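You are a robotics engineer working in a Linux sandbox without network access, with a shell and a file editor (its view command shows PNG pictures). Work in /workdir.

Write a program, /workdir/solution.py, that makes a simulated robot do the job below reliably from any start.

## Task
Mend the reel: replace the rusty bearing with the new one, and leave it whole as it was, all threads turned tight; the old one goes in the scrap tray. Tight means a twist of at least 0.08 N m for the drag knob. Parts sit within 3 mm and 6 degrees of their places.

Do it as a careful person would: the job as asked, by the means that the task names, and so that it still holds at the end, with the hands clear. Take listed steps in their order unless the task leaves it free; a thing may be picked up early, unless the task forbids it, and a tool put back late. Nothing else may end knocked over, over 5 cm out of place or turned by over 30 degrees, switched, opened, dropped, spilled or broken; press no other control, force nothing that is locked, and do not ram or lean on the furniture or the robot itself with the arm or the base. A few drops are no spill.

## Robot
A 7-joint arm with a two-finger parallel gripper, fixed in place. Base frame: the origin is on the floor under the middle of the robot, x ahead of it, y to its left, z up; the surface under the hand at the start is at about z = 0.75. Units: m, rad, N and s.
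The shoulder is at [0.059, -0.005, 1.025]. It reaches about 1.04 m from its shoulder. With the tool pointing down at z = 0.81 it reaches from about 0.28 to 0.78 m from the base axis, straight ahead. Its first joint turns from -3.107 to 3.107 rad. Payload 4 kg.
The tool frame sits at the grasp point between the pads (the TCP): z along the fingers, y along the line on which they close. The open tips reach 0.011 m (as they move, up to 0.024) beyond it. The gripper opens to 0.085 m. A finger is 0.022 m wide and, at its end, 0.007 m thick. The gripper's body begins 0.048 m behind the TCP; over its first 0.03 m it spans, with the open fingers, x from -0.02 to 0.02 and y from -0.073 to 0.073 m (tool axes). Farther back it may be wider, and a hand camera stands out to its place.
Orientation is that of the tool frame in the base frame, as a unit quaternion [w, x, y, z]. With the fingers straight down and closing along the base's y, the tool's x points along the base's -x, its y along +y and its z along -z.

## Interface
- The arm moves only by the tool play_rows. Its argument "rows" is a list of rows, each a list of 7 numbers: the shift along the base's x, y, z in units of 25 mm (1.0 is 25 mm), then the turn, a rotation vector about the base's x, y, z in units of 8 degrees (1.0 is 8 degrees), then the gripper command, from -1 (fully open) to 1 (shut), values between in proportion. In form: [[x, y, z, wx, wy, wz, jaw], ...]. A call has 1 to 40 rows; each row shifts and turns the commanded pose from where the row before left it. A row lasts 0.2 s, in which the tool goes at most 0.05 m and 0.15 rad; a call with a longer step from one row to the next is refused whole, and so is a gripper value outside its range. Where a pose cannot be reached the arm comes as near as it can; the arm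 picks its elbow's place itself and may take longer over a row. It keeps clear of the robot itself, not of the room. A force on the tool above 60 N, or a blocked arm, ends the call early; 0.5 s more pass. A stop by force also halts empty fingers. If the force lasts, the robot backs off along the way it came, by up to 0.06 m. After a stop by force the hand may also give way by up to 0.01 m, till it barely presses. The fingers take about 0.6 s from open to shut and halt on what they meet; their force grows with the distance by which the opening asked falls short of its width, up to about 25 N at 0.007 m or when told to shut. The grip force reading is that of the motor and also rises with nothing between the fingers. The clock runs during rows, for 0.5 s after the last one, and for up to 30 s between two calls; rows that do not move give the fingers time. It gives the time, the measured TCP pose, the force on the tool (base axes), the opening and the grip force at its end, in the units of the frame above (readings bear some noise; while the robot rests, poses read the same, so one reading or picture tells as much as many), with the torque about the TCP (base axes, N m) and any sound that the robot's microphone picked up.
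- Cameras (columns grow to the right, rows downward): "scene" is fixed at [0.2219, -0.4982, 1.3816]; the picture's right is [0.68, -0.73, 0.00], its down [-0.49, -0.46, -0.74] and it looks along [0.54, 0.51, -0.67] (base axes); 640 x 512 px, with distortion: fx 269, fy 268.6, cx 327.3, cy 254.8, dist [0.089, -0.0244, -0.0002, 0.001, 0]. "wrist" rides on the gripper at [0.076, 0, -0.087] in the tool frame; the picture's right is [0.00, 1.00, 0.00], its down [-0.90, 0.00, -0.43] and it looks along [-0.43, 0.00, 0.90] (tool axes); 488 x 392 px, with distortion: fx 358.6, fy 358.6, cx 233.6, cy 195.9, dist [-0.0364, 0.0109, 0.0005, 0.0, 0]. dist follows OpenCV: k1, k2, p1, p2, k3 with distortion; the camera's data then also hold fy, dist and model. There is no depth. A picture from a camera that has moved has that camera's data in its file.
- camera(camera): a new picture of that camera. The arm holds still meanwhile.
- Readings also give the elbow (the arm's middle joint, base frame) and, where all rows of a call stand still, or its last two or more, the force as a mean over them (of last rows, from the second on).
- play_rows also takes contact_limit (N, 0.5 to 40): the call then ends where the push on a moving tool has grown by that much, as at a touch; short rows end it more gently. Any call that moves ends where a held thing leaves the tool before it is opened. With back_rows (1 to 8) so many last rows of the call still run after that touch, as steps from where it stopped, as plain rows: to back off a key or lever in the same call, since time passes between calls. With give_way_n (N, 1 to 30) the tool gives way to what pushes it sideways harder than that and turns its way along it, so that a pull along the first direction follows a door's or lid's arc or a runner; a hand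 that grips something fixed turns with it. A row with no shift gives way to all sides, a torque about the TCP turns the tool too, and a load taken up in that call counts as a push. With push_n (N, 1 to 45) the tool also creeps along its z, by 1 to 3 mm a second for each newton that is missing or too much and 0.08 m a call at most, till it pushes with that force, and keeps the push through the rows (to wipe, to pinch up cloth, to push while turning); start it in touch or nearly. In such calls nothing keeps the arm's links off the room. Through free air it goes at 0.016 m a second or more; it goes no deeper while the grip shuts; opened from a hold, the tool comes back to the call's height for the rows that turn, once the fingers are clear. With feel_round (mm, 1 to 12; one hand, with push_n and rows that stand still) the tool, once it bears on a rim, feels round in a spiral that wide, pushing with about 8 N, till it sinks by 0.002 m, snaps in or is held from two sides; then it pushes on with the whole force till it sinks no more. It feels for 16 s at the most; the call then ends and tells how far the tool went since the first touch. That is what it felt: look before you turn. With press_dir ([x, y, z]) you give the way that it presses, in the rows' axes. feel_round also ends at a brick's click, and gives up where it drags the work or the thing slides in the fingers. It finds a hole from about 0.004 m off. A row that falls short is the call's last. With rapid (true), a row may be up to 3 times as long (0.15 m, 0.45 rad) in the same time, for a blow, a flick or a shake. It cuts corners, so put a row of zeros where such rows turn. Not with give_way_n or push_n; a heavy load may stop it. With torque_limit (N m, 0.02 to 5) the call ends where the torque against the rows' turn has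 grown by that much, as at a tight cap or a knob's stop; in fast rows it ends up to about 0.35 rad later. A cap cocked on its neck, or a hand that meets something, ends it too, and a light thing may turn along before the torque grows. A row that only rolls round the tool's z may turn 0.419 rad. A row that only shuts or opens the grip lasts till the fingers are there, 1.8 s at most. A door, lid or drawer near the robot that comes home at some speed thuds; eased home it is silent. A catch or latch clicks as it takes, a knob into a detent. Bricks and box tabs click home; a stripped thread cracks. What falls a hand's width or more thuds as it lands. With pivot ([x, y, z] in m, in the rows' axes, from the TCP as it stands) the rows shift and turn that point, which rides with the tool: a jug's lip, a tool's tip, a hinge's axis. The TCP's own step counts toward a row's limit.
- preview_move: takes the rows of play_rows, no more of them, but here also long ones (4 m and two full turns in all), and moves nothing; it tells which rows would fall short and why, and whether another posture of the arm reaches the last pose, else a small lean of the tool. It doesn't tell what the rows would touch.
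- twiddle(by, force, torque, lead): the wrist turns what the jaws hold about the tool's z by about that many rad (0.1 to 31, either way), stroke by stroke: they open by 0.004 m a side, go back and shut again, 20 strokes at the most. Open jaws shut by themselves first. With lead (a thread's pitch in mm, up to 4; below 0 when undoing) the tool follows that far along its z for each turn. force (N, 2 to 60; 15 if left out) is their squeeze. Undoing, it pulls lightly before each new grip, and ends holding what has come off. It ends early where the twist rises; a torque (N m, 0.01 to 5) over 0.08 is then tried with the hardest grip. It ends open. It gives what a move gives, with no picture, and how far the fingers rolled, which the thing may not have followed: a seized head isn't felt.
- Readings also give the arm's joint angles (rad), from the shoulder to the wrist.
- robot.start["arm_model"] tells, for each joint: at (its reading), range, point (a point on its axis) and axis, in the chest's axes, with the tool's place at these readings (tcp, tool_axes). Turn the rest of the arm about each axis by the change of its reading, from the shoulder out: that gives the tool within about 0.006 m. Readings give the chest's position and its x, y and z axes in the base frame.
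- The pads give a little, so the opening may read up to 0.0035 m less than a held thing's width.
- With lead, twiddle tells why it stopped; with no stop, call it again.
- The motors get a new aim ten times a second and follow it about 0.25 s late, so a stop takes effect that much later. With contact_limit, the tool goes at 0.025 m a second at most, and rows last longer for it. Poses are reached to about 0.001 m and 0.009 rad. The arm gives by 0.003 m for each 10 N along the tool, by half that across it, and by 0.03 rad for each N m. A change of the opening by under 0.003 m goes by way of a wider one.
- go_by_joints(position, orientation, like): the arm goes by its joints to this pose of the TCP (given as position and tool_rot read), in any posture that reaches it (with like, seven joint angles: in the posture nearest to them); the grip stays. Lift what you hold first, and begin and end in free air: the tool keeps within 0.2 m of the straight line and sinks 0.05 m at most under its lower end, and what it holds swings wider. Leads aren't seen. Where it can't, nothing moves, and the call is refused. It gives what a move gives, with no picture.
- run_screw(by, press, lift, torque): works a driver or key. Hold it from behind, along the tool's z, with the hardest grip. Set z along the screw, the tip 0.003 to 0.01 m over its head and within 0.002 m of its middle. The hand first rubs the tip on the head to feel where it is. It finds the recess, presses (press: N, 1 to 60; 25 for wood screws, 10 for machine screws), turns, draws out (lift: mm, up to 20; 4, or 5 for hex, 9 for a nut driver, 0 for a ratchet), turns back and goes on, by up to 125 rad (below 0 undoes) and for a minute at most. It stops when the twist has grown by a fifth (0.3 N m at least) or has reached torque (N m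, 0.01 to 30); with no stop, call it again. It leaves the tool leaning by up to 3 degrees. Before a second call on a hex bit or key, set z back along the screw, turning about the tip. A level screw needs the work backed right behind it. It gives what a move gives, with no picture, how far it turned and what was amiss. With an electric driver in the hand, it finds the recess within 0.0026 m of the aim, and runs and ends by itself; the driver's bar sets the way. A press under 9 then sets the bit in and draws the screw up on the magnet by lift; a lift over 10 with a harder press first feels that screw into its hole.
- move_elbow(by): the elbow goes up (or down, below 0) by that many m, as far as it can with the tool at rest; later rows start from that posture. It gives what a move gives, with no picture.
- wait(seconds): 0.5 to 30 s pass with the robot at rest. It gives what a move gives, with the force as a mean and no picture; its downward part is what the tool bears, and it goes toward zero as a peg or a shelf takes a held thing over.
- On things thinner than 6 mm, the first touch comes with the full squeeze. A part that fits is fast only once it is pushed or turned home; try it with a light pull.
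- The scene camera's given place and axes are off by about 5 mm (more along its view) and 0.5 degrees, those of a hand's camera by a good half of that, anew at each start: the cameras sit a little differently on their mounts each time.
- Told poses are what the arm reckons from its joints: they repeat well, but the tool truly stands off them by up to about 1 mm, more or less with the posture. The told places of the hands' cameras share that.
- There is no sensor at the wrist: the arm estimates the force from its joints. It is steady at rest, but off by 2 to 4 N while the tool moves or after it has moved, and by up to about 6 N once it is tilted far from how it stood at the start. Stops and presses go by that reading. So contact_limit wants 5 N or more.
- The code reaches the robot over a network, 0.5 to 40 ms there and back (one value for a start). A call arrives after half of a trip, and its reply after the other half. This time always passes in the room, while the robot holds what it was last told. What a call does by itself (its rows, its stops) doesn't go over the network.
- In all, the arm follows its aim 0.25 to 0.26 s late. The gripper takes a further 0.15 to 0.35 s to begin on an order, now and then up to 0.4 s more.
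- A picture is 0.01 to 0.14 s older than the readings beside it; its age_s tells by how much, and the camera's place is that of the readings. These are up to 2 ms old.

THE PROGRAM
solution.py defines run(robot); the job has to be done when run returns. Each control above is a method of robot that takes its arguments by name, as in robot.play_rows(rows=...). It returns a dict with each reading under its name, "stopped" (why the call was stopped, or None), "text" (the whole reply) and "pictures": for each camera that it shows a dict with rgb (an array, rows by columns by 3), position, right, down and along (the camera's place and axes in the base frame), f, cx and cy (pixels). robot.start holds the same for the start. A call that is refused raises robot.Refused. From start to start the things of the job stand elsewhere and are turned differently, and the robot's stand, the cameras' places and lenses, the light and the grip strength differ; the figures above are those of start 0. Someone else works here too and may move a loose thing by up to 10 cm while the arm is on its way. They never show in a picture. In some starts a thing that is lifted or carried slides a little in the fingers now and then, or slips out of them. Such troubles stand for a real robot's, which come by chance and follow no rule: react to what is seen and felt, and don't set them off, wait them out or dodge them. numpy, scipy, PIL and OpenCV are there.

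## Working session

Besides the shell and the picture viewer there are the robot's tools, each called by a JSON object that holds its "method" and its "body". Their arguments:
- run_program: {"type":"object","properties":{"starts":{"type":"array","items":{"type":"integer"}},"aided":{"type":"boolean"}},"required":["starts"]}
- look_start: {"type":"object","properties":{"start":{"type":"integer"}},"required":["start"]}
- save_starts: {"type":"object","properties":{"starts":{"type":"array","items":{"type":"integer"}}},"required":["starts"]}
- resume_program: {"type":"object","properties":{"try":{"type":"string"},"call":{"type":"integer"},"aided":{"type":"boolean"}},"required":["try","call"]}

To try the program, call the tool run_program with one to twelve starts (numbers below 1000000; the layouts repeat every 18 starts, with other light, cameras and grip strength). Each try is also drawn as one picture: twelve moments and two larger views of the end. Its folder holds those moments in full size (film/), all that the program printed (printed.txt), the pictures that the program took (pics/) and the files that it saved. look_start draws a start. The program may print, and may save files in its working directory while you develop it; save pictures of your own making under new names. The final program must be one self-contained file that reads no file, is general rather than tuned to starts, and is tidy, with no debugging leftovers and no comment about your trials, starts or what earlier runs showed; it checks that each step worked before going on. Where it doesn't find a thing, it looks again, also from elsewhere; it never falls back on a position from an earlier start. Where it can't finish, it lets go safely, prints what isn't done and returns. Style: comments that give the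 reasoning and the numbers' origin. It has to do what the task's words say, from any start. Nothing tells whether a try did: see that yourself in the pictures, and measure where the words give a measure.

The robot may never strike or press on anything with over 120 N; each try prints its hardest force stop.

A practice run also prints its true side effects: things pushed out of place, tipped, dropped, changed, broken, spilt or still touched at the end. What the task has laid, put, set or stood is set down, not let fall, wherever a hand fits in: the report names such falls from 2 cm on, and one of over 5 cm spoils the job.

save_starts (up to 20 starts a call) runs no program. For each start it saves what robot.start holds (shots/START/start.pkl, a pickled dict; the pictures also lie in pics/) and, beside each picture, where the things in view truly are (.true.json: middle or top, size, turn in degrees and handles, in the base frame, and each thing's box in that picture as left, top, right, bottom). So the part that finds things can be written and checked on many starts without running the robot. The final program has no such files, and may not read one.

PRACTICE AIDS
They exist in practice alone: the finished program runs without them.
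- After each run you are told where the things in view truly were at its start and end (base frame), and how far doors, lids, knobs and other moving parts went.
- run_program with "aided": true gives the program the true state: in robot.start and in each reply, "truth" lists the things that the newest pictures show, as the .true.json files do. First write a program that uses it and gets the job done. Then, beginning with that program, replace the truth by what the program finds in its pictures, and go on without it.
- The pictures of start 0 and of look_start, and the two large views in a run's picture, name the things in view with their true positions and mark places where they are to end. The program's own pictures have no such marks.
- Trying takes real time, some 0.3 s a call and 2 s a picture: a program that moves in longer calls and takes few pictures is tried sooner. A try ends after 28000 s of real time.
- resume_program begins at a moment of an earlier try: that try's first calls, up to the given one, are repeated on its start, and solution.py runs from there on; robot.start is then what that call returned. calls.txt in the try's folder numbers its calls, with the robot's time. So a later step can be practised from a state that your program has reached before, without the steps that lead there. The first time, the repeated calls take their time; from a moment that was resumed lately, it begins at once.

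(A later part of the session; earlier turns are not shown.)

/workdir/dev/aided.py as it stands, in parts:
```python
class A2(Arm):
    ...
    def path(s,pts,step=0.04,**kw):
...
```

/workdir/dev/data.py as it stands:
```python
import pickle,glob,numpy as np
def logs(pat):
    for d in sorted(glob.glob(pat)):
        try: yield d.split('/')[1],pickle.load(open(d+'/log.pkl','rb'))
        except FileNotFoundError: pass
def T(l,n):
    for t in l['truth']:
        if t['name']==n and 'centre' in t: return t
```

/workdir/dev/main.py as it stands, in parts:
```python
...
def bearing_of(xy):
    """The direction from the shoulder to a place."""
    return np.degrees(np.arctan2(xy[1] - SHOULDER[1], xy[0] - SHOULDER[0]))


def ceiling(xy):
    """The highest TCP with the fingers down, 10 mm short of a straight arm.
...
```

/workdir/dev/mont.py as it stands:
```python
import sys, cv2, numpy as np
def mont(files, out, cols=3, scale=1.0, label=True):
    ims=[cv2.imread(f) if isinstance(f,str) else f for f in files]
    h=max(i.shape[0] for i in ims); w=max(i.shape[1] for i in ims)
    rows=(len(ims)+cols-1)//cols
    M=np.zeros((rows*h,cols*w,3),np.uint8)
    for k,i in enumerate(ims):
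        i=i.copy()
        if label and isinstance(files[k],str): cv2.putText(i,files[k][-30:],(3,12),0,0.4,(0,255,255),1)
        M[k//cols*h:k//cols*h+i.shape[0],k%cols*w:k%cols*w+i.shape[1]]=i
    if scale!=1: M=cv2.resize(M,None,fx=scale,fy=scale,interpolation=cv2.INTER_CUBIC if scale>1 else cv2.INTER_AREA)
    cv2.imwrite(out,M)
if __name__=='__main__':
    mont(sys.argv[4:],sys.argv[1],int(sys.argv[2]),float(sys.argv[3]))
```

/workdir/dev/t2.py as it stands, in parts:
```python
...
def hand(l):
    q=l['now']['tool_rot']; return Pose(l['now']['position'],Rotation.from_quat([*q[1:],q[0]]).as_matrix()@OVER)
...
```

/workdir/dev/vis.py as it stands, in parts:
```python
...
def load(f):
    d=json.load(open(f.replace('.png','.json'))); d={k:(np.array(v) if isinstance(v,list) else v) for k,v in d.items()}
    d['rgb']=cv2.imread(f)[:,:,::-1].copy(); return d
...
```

View /workdir/dev/m1.png

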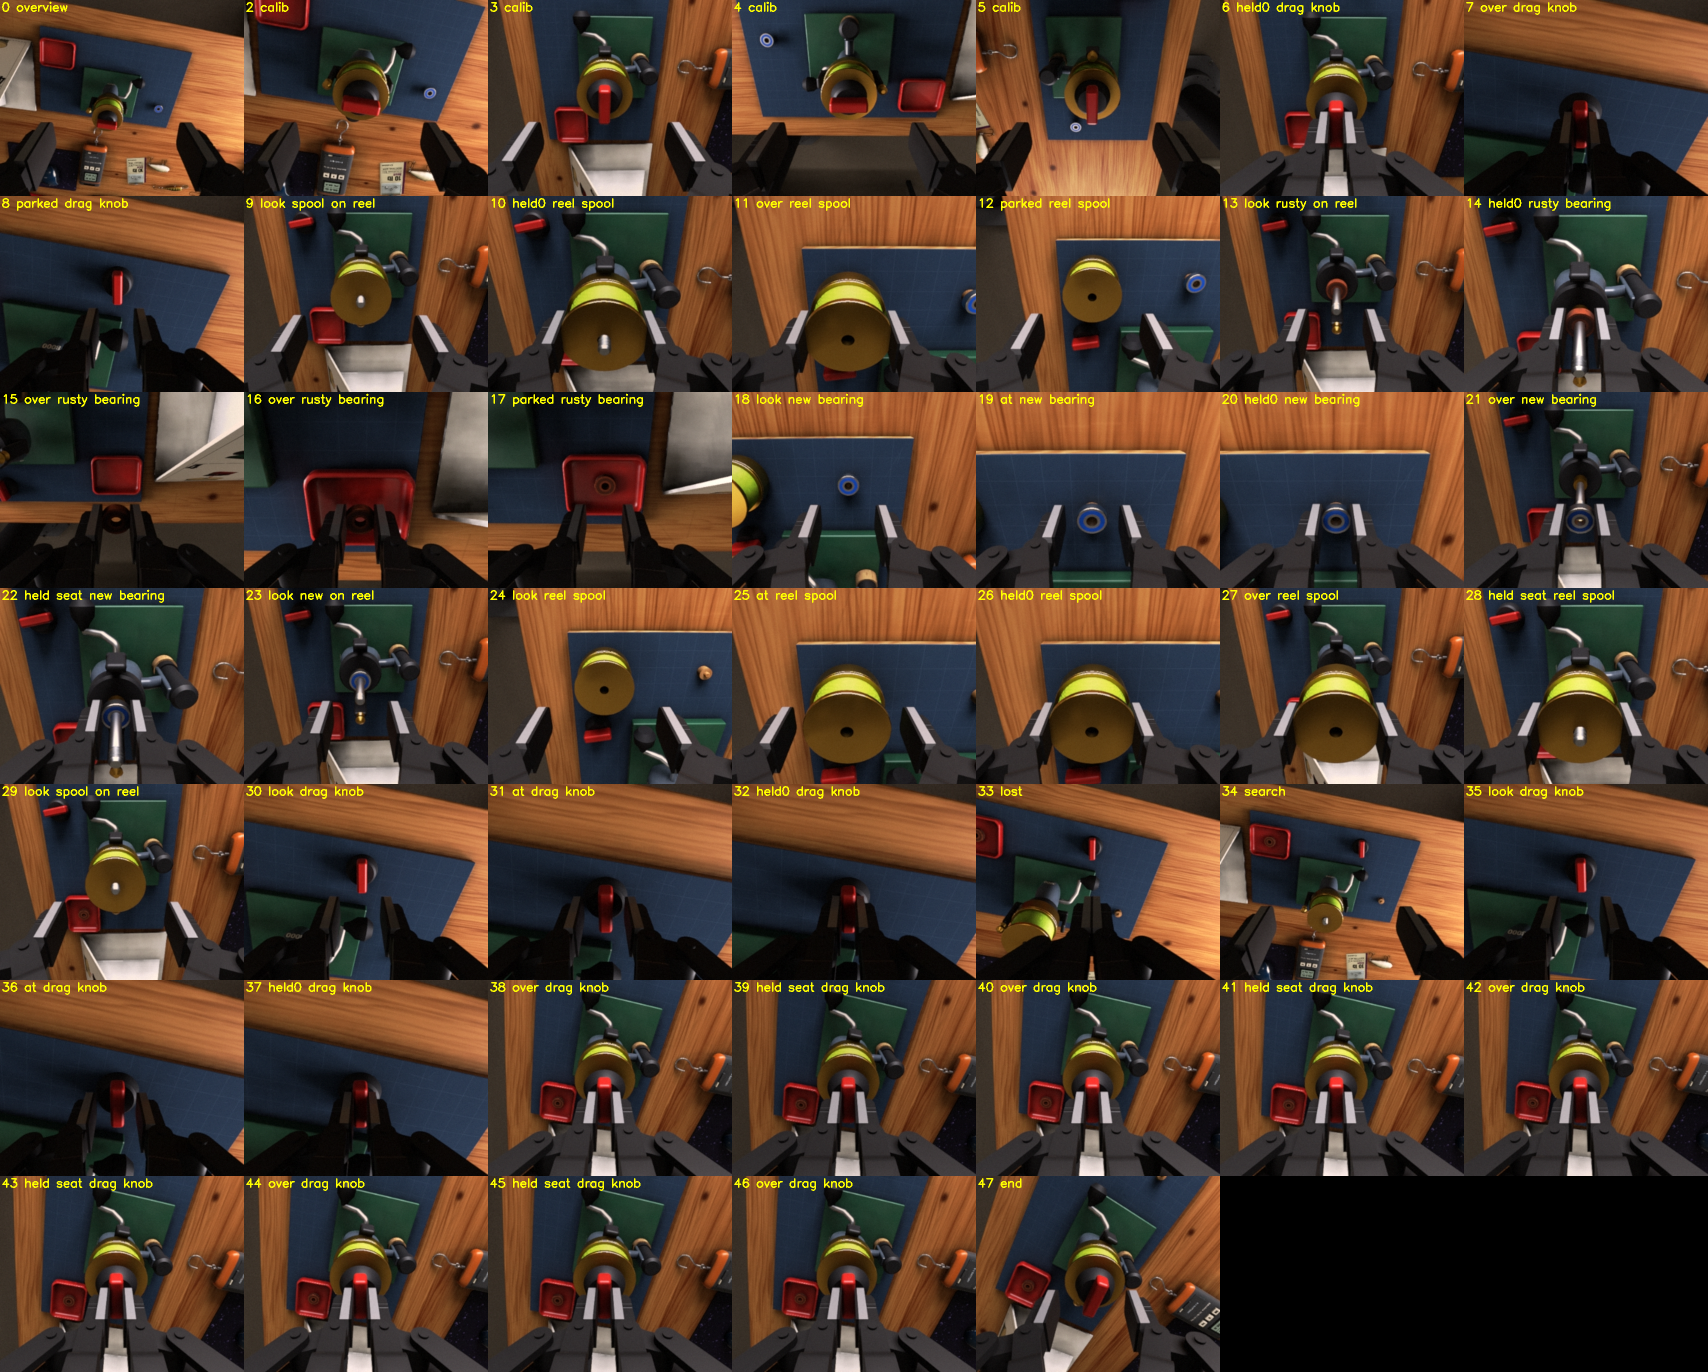

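```bash
cd /workdir && python3 -c "
import sys; sys.path.insert(0,'dev')
from t2 import *
for n,L in logs('runs/01[23]*'):
    o=[]
    for l in L[:14]:
        h=hand(l); q=l['now']['joint angles']
        o.append((h.yaw-np.degrees(q[6])-bearing_of(h.p))%360)
    print(n,np.round(L[0]['now']['joint angles'],2),np.round(o), 'bearing %.0f'%bearing_of(T(L[0],'drag knob')['centre']), 'ceil %.3f'%ceiling(np.array(T(L[0],'drag knob')['centre'][:2])))
"; tail -22 runs/012_start2/printed.txt | cut -c1-200;  tail -12 runs/012_start5/printed.txt | cut -c1-200; python3 -c "
import pickle
for s in (0,12,17):
    d=pickle.load(open('/workdir/shots/%d/start.pkl'%s,'rb')); print(d['position'],d['joint angles'],d.keys())"
```

```text
012_start1 [-0.47  0.65  0.64  0.83 -0.38  1.75 -2.03] [167. 167. 168. 195. 172. 164. 198. 181. 181. 197. 201. 217. 214. 197.] bearing -35 ceil 1.080
012_start2 [-0.17  0.28  0.75  1.42 -0.19  1.51 -2.06] [168. 168. 163. 221. 186. 153. 210. 184. 182. 210. 213. 226. 220. 210.] bearing -32 ceil 1.250
012_start5 [-0.52  0.77  0.53  0.57 -0.38  1.85 -2.15] [171. 171. 175. 181. 176. 176. 185. 167. 167. 184. 186. 197. 195. 185.] bearing -33 ceil 0.999
013_start0 [-0.26  0.54  0.38  0.98 -0.2   1.65 -2.56] [172. 172. 197. 201. 203. 206. 212. 214. 151.] bearing -25 ceil 1.092
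013_start11 [-0.29  0.68  0.35  0.73 -0.22  1.76 -2.62] [173. 176. 181. 184. 186. 188. 192. 193. 156.] bearing -23 ceil 1.006
013_start12 [-0.41  0.7   0.48  0.71 -0.31  1.78 -2.41] [171. 175. 180. 182. 183. 185. 191. 193. 155.] bearing -33 ceil 0.999
013_start3 [-0.32  0.48  0.63  1.13 -0.28  1.62 -2.25] [167. 166. 195. 204. 209. 211. 220. 223. 143.] bearing -38 ceil 1.141
013_start4 [-0.32  0.48  0.63  1.13 -0.27  1.62 -2.26] [167. 166. 195. 204. 209. 211. 220. 223. 143.] bearing -38 ceil 1.141
013_start6 [-0.47  0.67  0.57  0.78 -0.35  1.76 -2.28] [169. 173. 184. 186. 189. 192. 201. 203. 151.] bearing -39 ceil 1.024
013_start7 [-0.18  0.31  0.51  1.34 -0.15  1.53 -2.47] [171. 168. 201. 212. 220. 221. 228. 230. 138.] bearing -30 ceil 1.208
013_start9 [-0.31  0.67  0.3   0.73 -0.18  1.76 -2.64] [174. 176. 181. 183. 185. 187. 191. 192. 155.] bearing -23 ceil 1.006
   over new bearing new bearing in hand [ 0.  -0.5 19.1] tilt 0 o 0.0207
ENDED      t=167.7 p=[0.4753, -0.2705, 0.8983] yaw=-89.6 F=[0.4, -0.3, 2.0] T=[-0.25, 0.12, -0.1] o=0.0207 g=31.9 stopped in row 15: the force on the tool changed by as much as was asked; the commande
   held seat new bearing new bearing in hand [ 0.5 -0.2 18.3] tilt 0 o 0.0207
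   held0 reel spool reel spool in hand [-0.4 -0.7 23. ] tilt 0 o 0.0529
   over reel spool reel spool in hand [ 0.3 -0.6 22.7] tilt 0 o 0.0529
ENDED      t=184.0 p=[0.4749, -0.2702, 0.913] yaw=-90.2 F=[0.4, 1.3, 1.8] T=[-0.41, 0.09, -0.04] o=0.0529 g=32.1 stopped in row 18: the force on the tool changed by as much as was asked; the commanded
   held seat reel spool new bearing in hand [ 0.2 -0.  34. ] tilt 0 o 0.0529
   held seat reel spool reel spool in hand [ 0.2  0.  23. ] tilt 0 o 0.0529
   held0 drag knob drag knob in hand [ 0.   0.4 25.9] tilt 0 o 0.0099
   over drag knob drag knob in hand [-0.1  0.1 25.4] tilt 0 o 0.0099
ENDED      t=209.1 p=[0.4754, -0.2704, 0.9589] yaw=-78.2 F=[0.8, -1.9, -0.2] T=[-0.33, 0.04, 0.02] o=0.0099 g=31.9 stopped in row 4: the force on the tool changed by as much as was asked; the commande
   held seat drag knob drag knob in hand [ 0.6 -0.3 25.9] tilt 0 o 0.0099
do 0       t=217.2 p=[0.4747, -0.2693, 0.9575] yaw=-78.0 F=[2.8, 0.1, 0.2] T=[-0.08, 0.31, 0.02] o=0.0099 g=31.9 mean force: [1.44, 0.22, 0.45]
do 10      t=289.1 p=[0.474, -0.269, 0.9519] yaw=-77.8 F=[0.0, 0.8, 1.8] T=[-0.31, 0.01, -0.14] o=0.0099 g=31.7 mean force: [0.16, 0.69, 1.67]
tighten    t=293.8 p=[0.4745, -0.2706, 0.9517] yaw=122.2 F=[1.5, -2.7, 1.2] T=[-0.02, 0.02, 0.05] o=0.0099 g=31.9
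   118 0.0 0.0099
   114 -0.06 0.0099
   110 -0.06 0.0099
   106 -0.03 0.0099
   102 -0.06 0.0099
   98 0.72 0.0108
{'name': 'drag knob', 'centre': [0.474, -0.27, 0.927], 'size': [0.036, 0.034, 0.026], 'yaw': -79.0, 'tilt': 0, 'foot_top_z': [0.914, 0.94]}
    try: job(a)
         ~~~^^^
  File "solution.py", line 201, in job
    pick(a,'new bearing',270,nb)
    ~~~~^^^^^^^^^^^^^^^^^^^^^^^^
  File "solution.py", line 135, in pick
    a.shot('look '+name); c=a.where(name)
                            ~~~~~~~^^^^^^
  File "solution.py", line 125, in where
    def where(s,n): return np.array(s.T[n]['centre'])
                                    ~~~^^^
KeyError: 'new bearing'
[0.4308, 0.161, 1.1151] [-0.138, 0.295, -0.761, 1.374, 0.202, 1.552, 2.536] dict_keys(['stopped', 'text', 'time_s', 'position', 'tool_rot', 'contact_force', 'wrist_torque', 'opening', 'finger_force', 'joint angles', 'elbow', 'chest position', 'chest axes', 'pictures', 'arm_model'])
[0.3766, -0.0182, 1.1863] [1.916, -0.543, 1.157, 1.422, 0.527, 1.908, 2.512] dict_keys(['stopped', 'text', 'time_s', 'position', 'tool_rot', 'contact_force', 'wrist_torque', 'opening', 'finger_force', 'joint angles', 'elbow', 'chest position', 'chest axes', 'pictures', 'arm_model'])
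[0.3703, 0.0701, 1.1944] [2.07, -0.382, 1.29, 1.391, 0.382, 1.84, 2.449] dict_keys(['stopped', 'text', 'time_s', 'position', 'tool_rot', 'contact_force', 'wrist_torque', 'opening', 'finger_force', 'joint angles', 'elbow', 'chest position', 'chest axes', 'pictures', 'arm_model'])
```

```bash
cd /workdir && python3 -c "
import sys; sys.path.insert(0,'dev')
from data import *
from mont import mont
import cv2
for n,L in logs('runs/012_start5'):
    ims=[]
    for i,l in enumerate(L):
        print(i,l['tag'],l['now']['position'],(T(l,'new bearing') or {}).get('centre'))
        if i<len(L)-4: continue
        im=cv2.cvtColor(l['pic']['rgb'],cv2.COLOR_RGB2BGR).copy(); cv2.putText(im,str(i)+' '+l['tag'],(3,22),0,.8,(0,255,255),2); ims.append(im)
    mont(ims,'dev/m1.png',4,.7)
"; grep -a ENDED runs/012_start5/printed.txt | cut -c1-330
```

```text
0 overview [0.5253, -0.3696, 1.1] [0.66, -0.235, 0.771]
1 scene [0.5253, -0.3696, 1.1] [0.66, -0.235, 0.771]
2 calib [0.6245, -0.3702, 0.9844] [0.66, -0.235, 0.771]
3 calib [0.6246, -0.3708, 0.9845] None
4 calib [0.6247, -0.3696, 0.9839] [0.66, -0.235, 0.771]
5 calib [0.6245, -0.3701, 0.9844] [0.66, -0.235, 0.771]
6 held0 drag knob [0.6248, -0.3705, 0.9692] None
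7 over drag knob [0.5367, -0.3145, 0.8147] None
8 parked drag knob [0.5348, -0.3142, 0.8624] None
9 look spool on reel [0.6249, -0.3705, 0.9702] None
10 held0 reel spool [0.6243, -0.3702, 0.9134] None
11 over reel spool [0.5447, -0.235, 0.8215] [0.66, -0.235, 0.771]
12 parked reel spool [0.545, -0.2347, 0.8739] [0.66, -0.235, 0.771]
13 look rusty on reel [0.625, -0.3698, 0.9598] None
14 held0 rusty bearing [0.6254, -0.3703, 0.8984] None
15 over rusty bearing [0.6103, -0.426, 0.9561] None
16 over rusty bearing [0.5902, -0.4522, 0.954] None
17 parked rusty bearing [0.5591, -0.5, 0.8478] None
18 look new bearing [0.5589, -0.4995, 0.9256] None
ENDED      t=132.8 p=[0.5348, -0.3137, 0.8027] yaw=10.3 F=[0.0, 1.5, 0.9] T=[-0.06, 0.09, 0.23] o=0.0099 g=38.8 stopped in row 6: the force on the tool changed by as much as was asked; the commanded pose now lies on the row's line, as far along as the tool got
ENDED      t=152.0 p=[0.5444, -0.2354, 0.8134] yaw=-90.2 F=[0.9, 1.3, -1.7] T=[-0.2, 0.24, 0.18] o=0.0528 g=39.1 stopped in row 5: the force on the tool changed by as much as was asked; the commanded pose now lies on the row's line, as far along as the tool got
ENDED      t=163.8 p=[0.6103, -0.426, 0.9561] yaw=-127.5 F=[1.7, 1.4, 1.5] T=[-0.19, 0.4, -0.06] o=0.0208 g=39.0 out of reach, approached as far as the arm can: row 7 (row 7: joint 4 at its end (1 is at the shoulder); short by 0.012 m and 0.14 rad)
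ENDED      t=167.7 p=[0.5902, -0.4522, 0.954] yaw=-146.2 F=[0.9, 2.3, -1.0] T=[-0.29, 0.27, -0.02] o=0.0208 g=38.5 out of reach, approached as far as the arm can: row 4 (row 4: joint 4 at its end (1 is at the shoulder); short by 0.007 m and 0.07 rad)
ENDED      t=178.3 p=[0.559, -0.5006, 0.7879] yaw=-146.3 F=[1.0, 1.2, 1.6] T=[-0.1, 0.19, 0.14] o=0.0208 g=38.8 stopped in row 7: the force on the tool changed by as much as was asked; the commanded pose now lies on the row's line, as far along as the tool got
ENDED      t=182.2 p=[0.5589, -0.4995, 0.9256] yaw=-146.2 F=[2.9, 2.6, -0.9] T=[-0.2, 0.57, -0.03] o=0.04 g=0.2 out of reach, approached as far as the arm can: row 3 (row 3: joint 4 at its end (1 is at the shoulder); short by 0.039 m and 0.0 rad)
```

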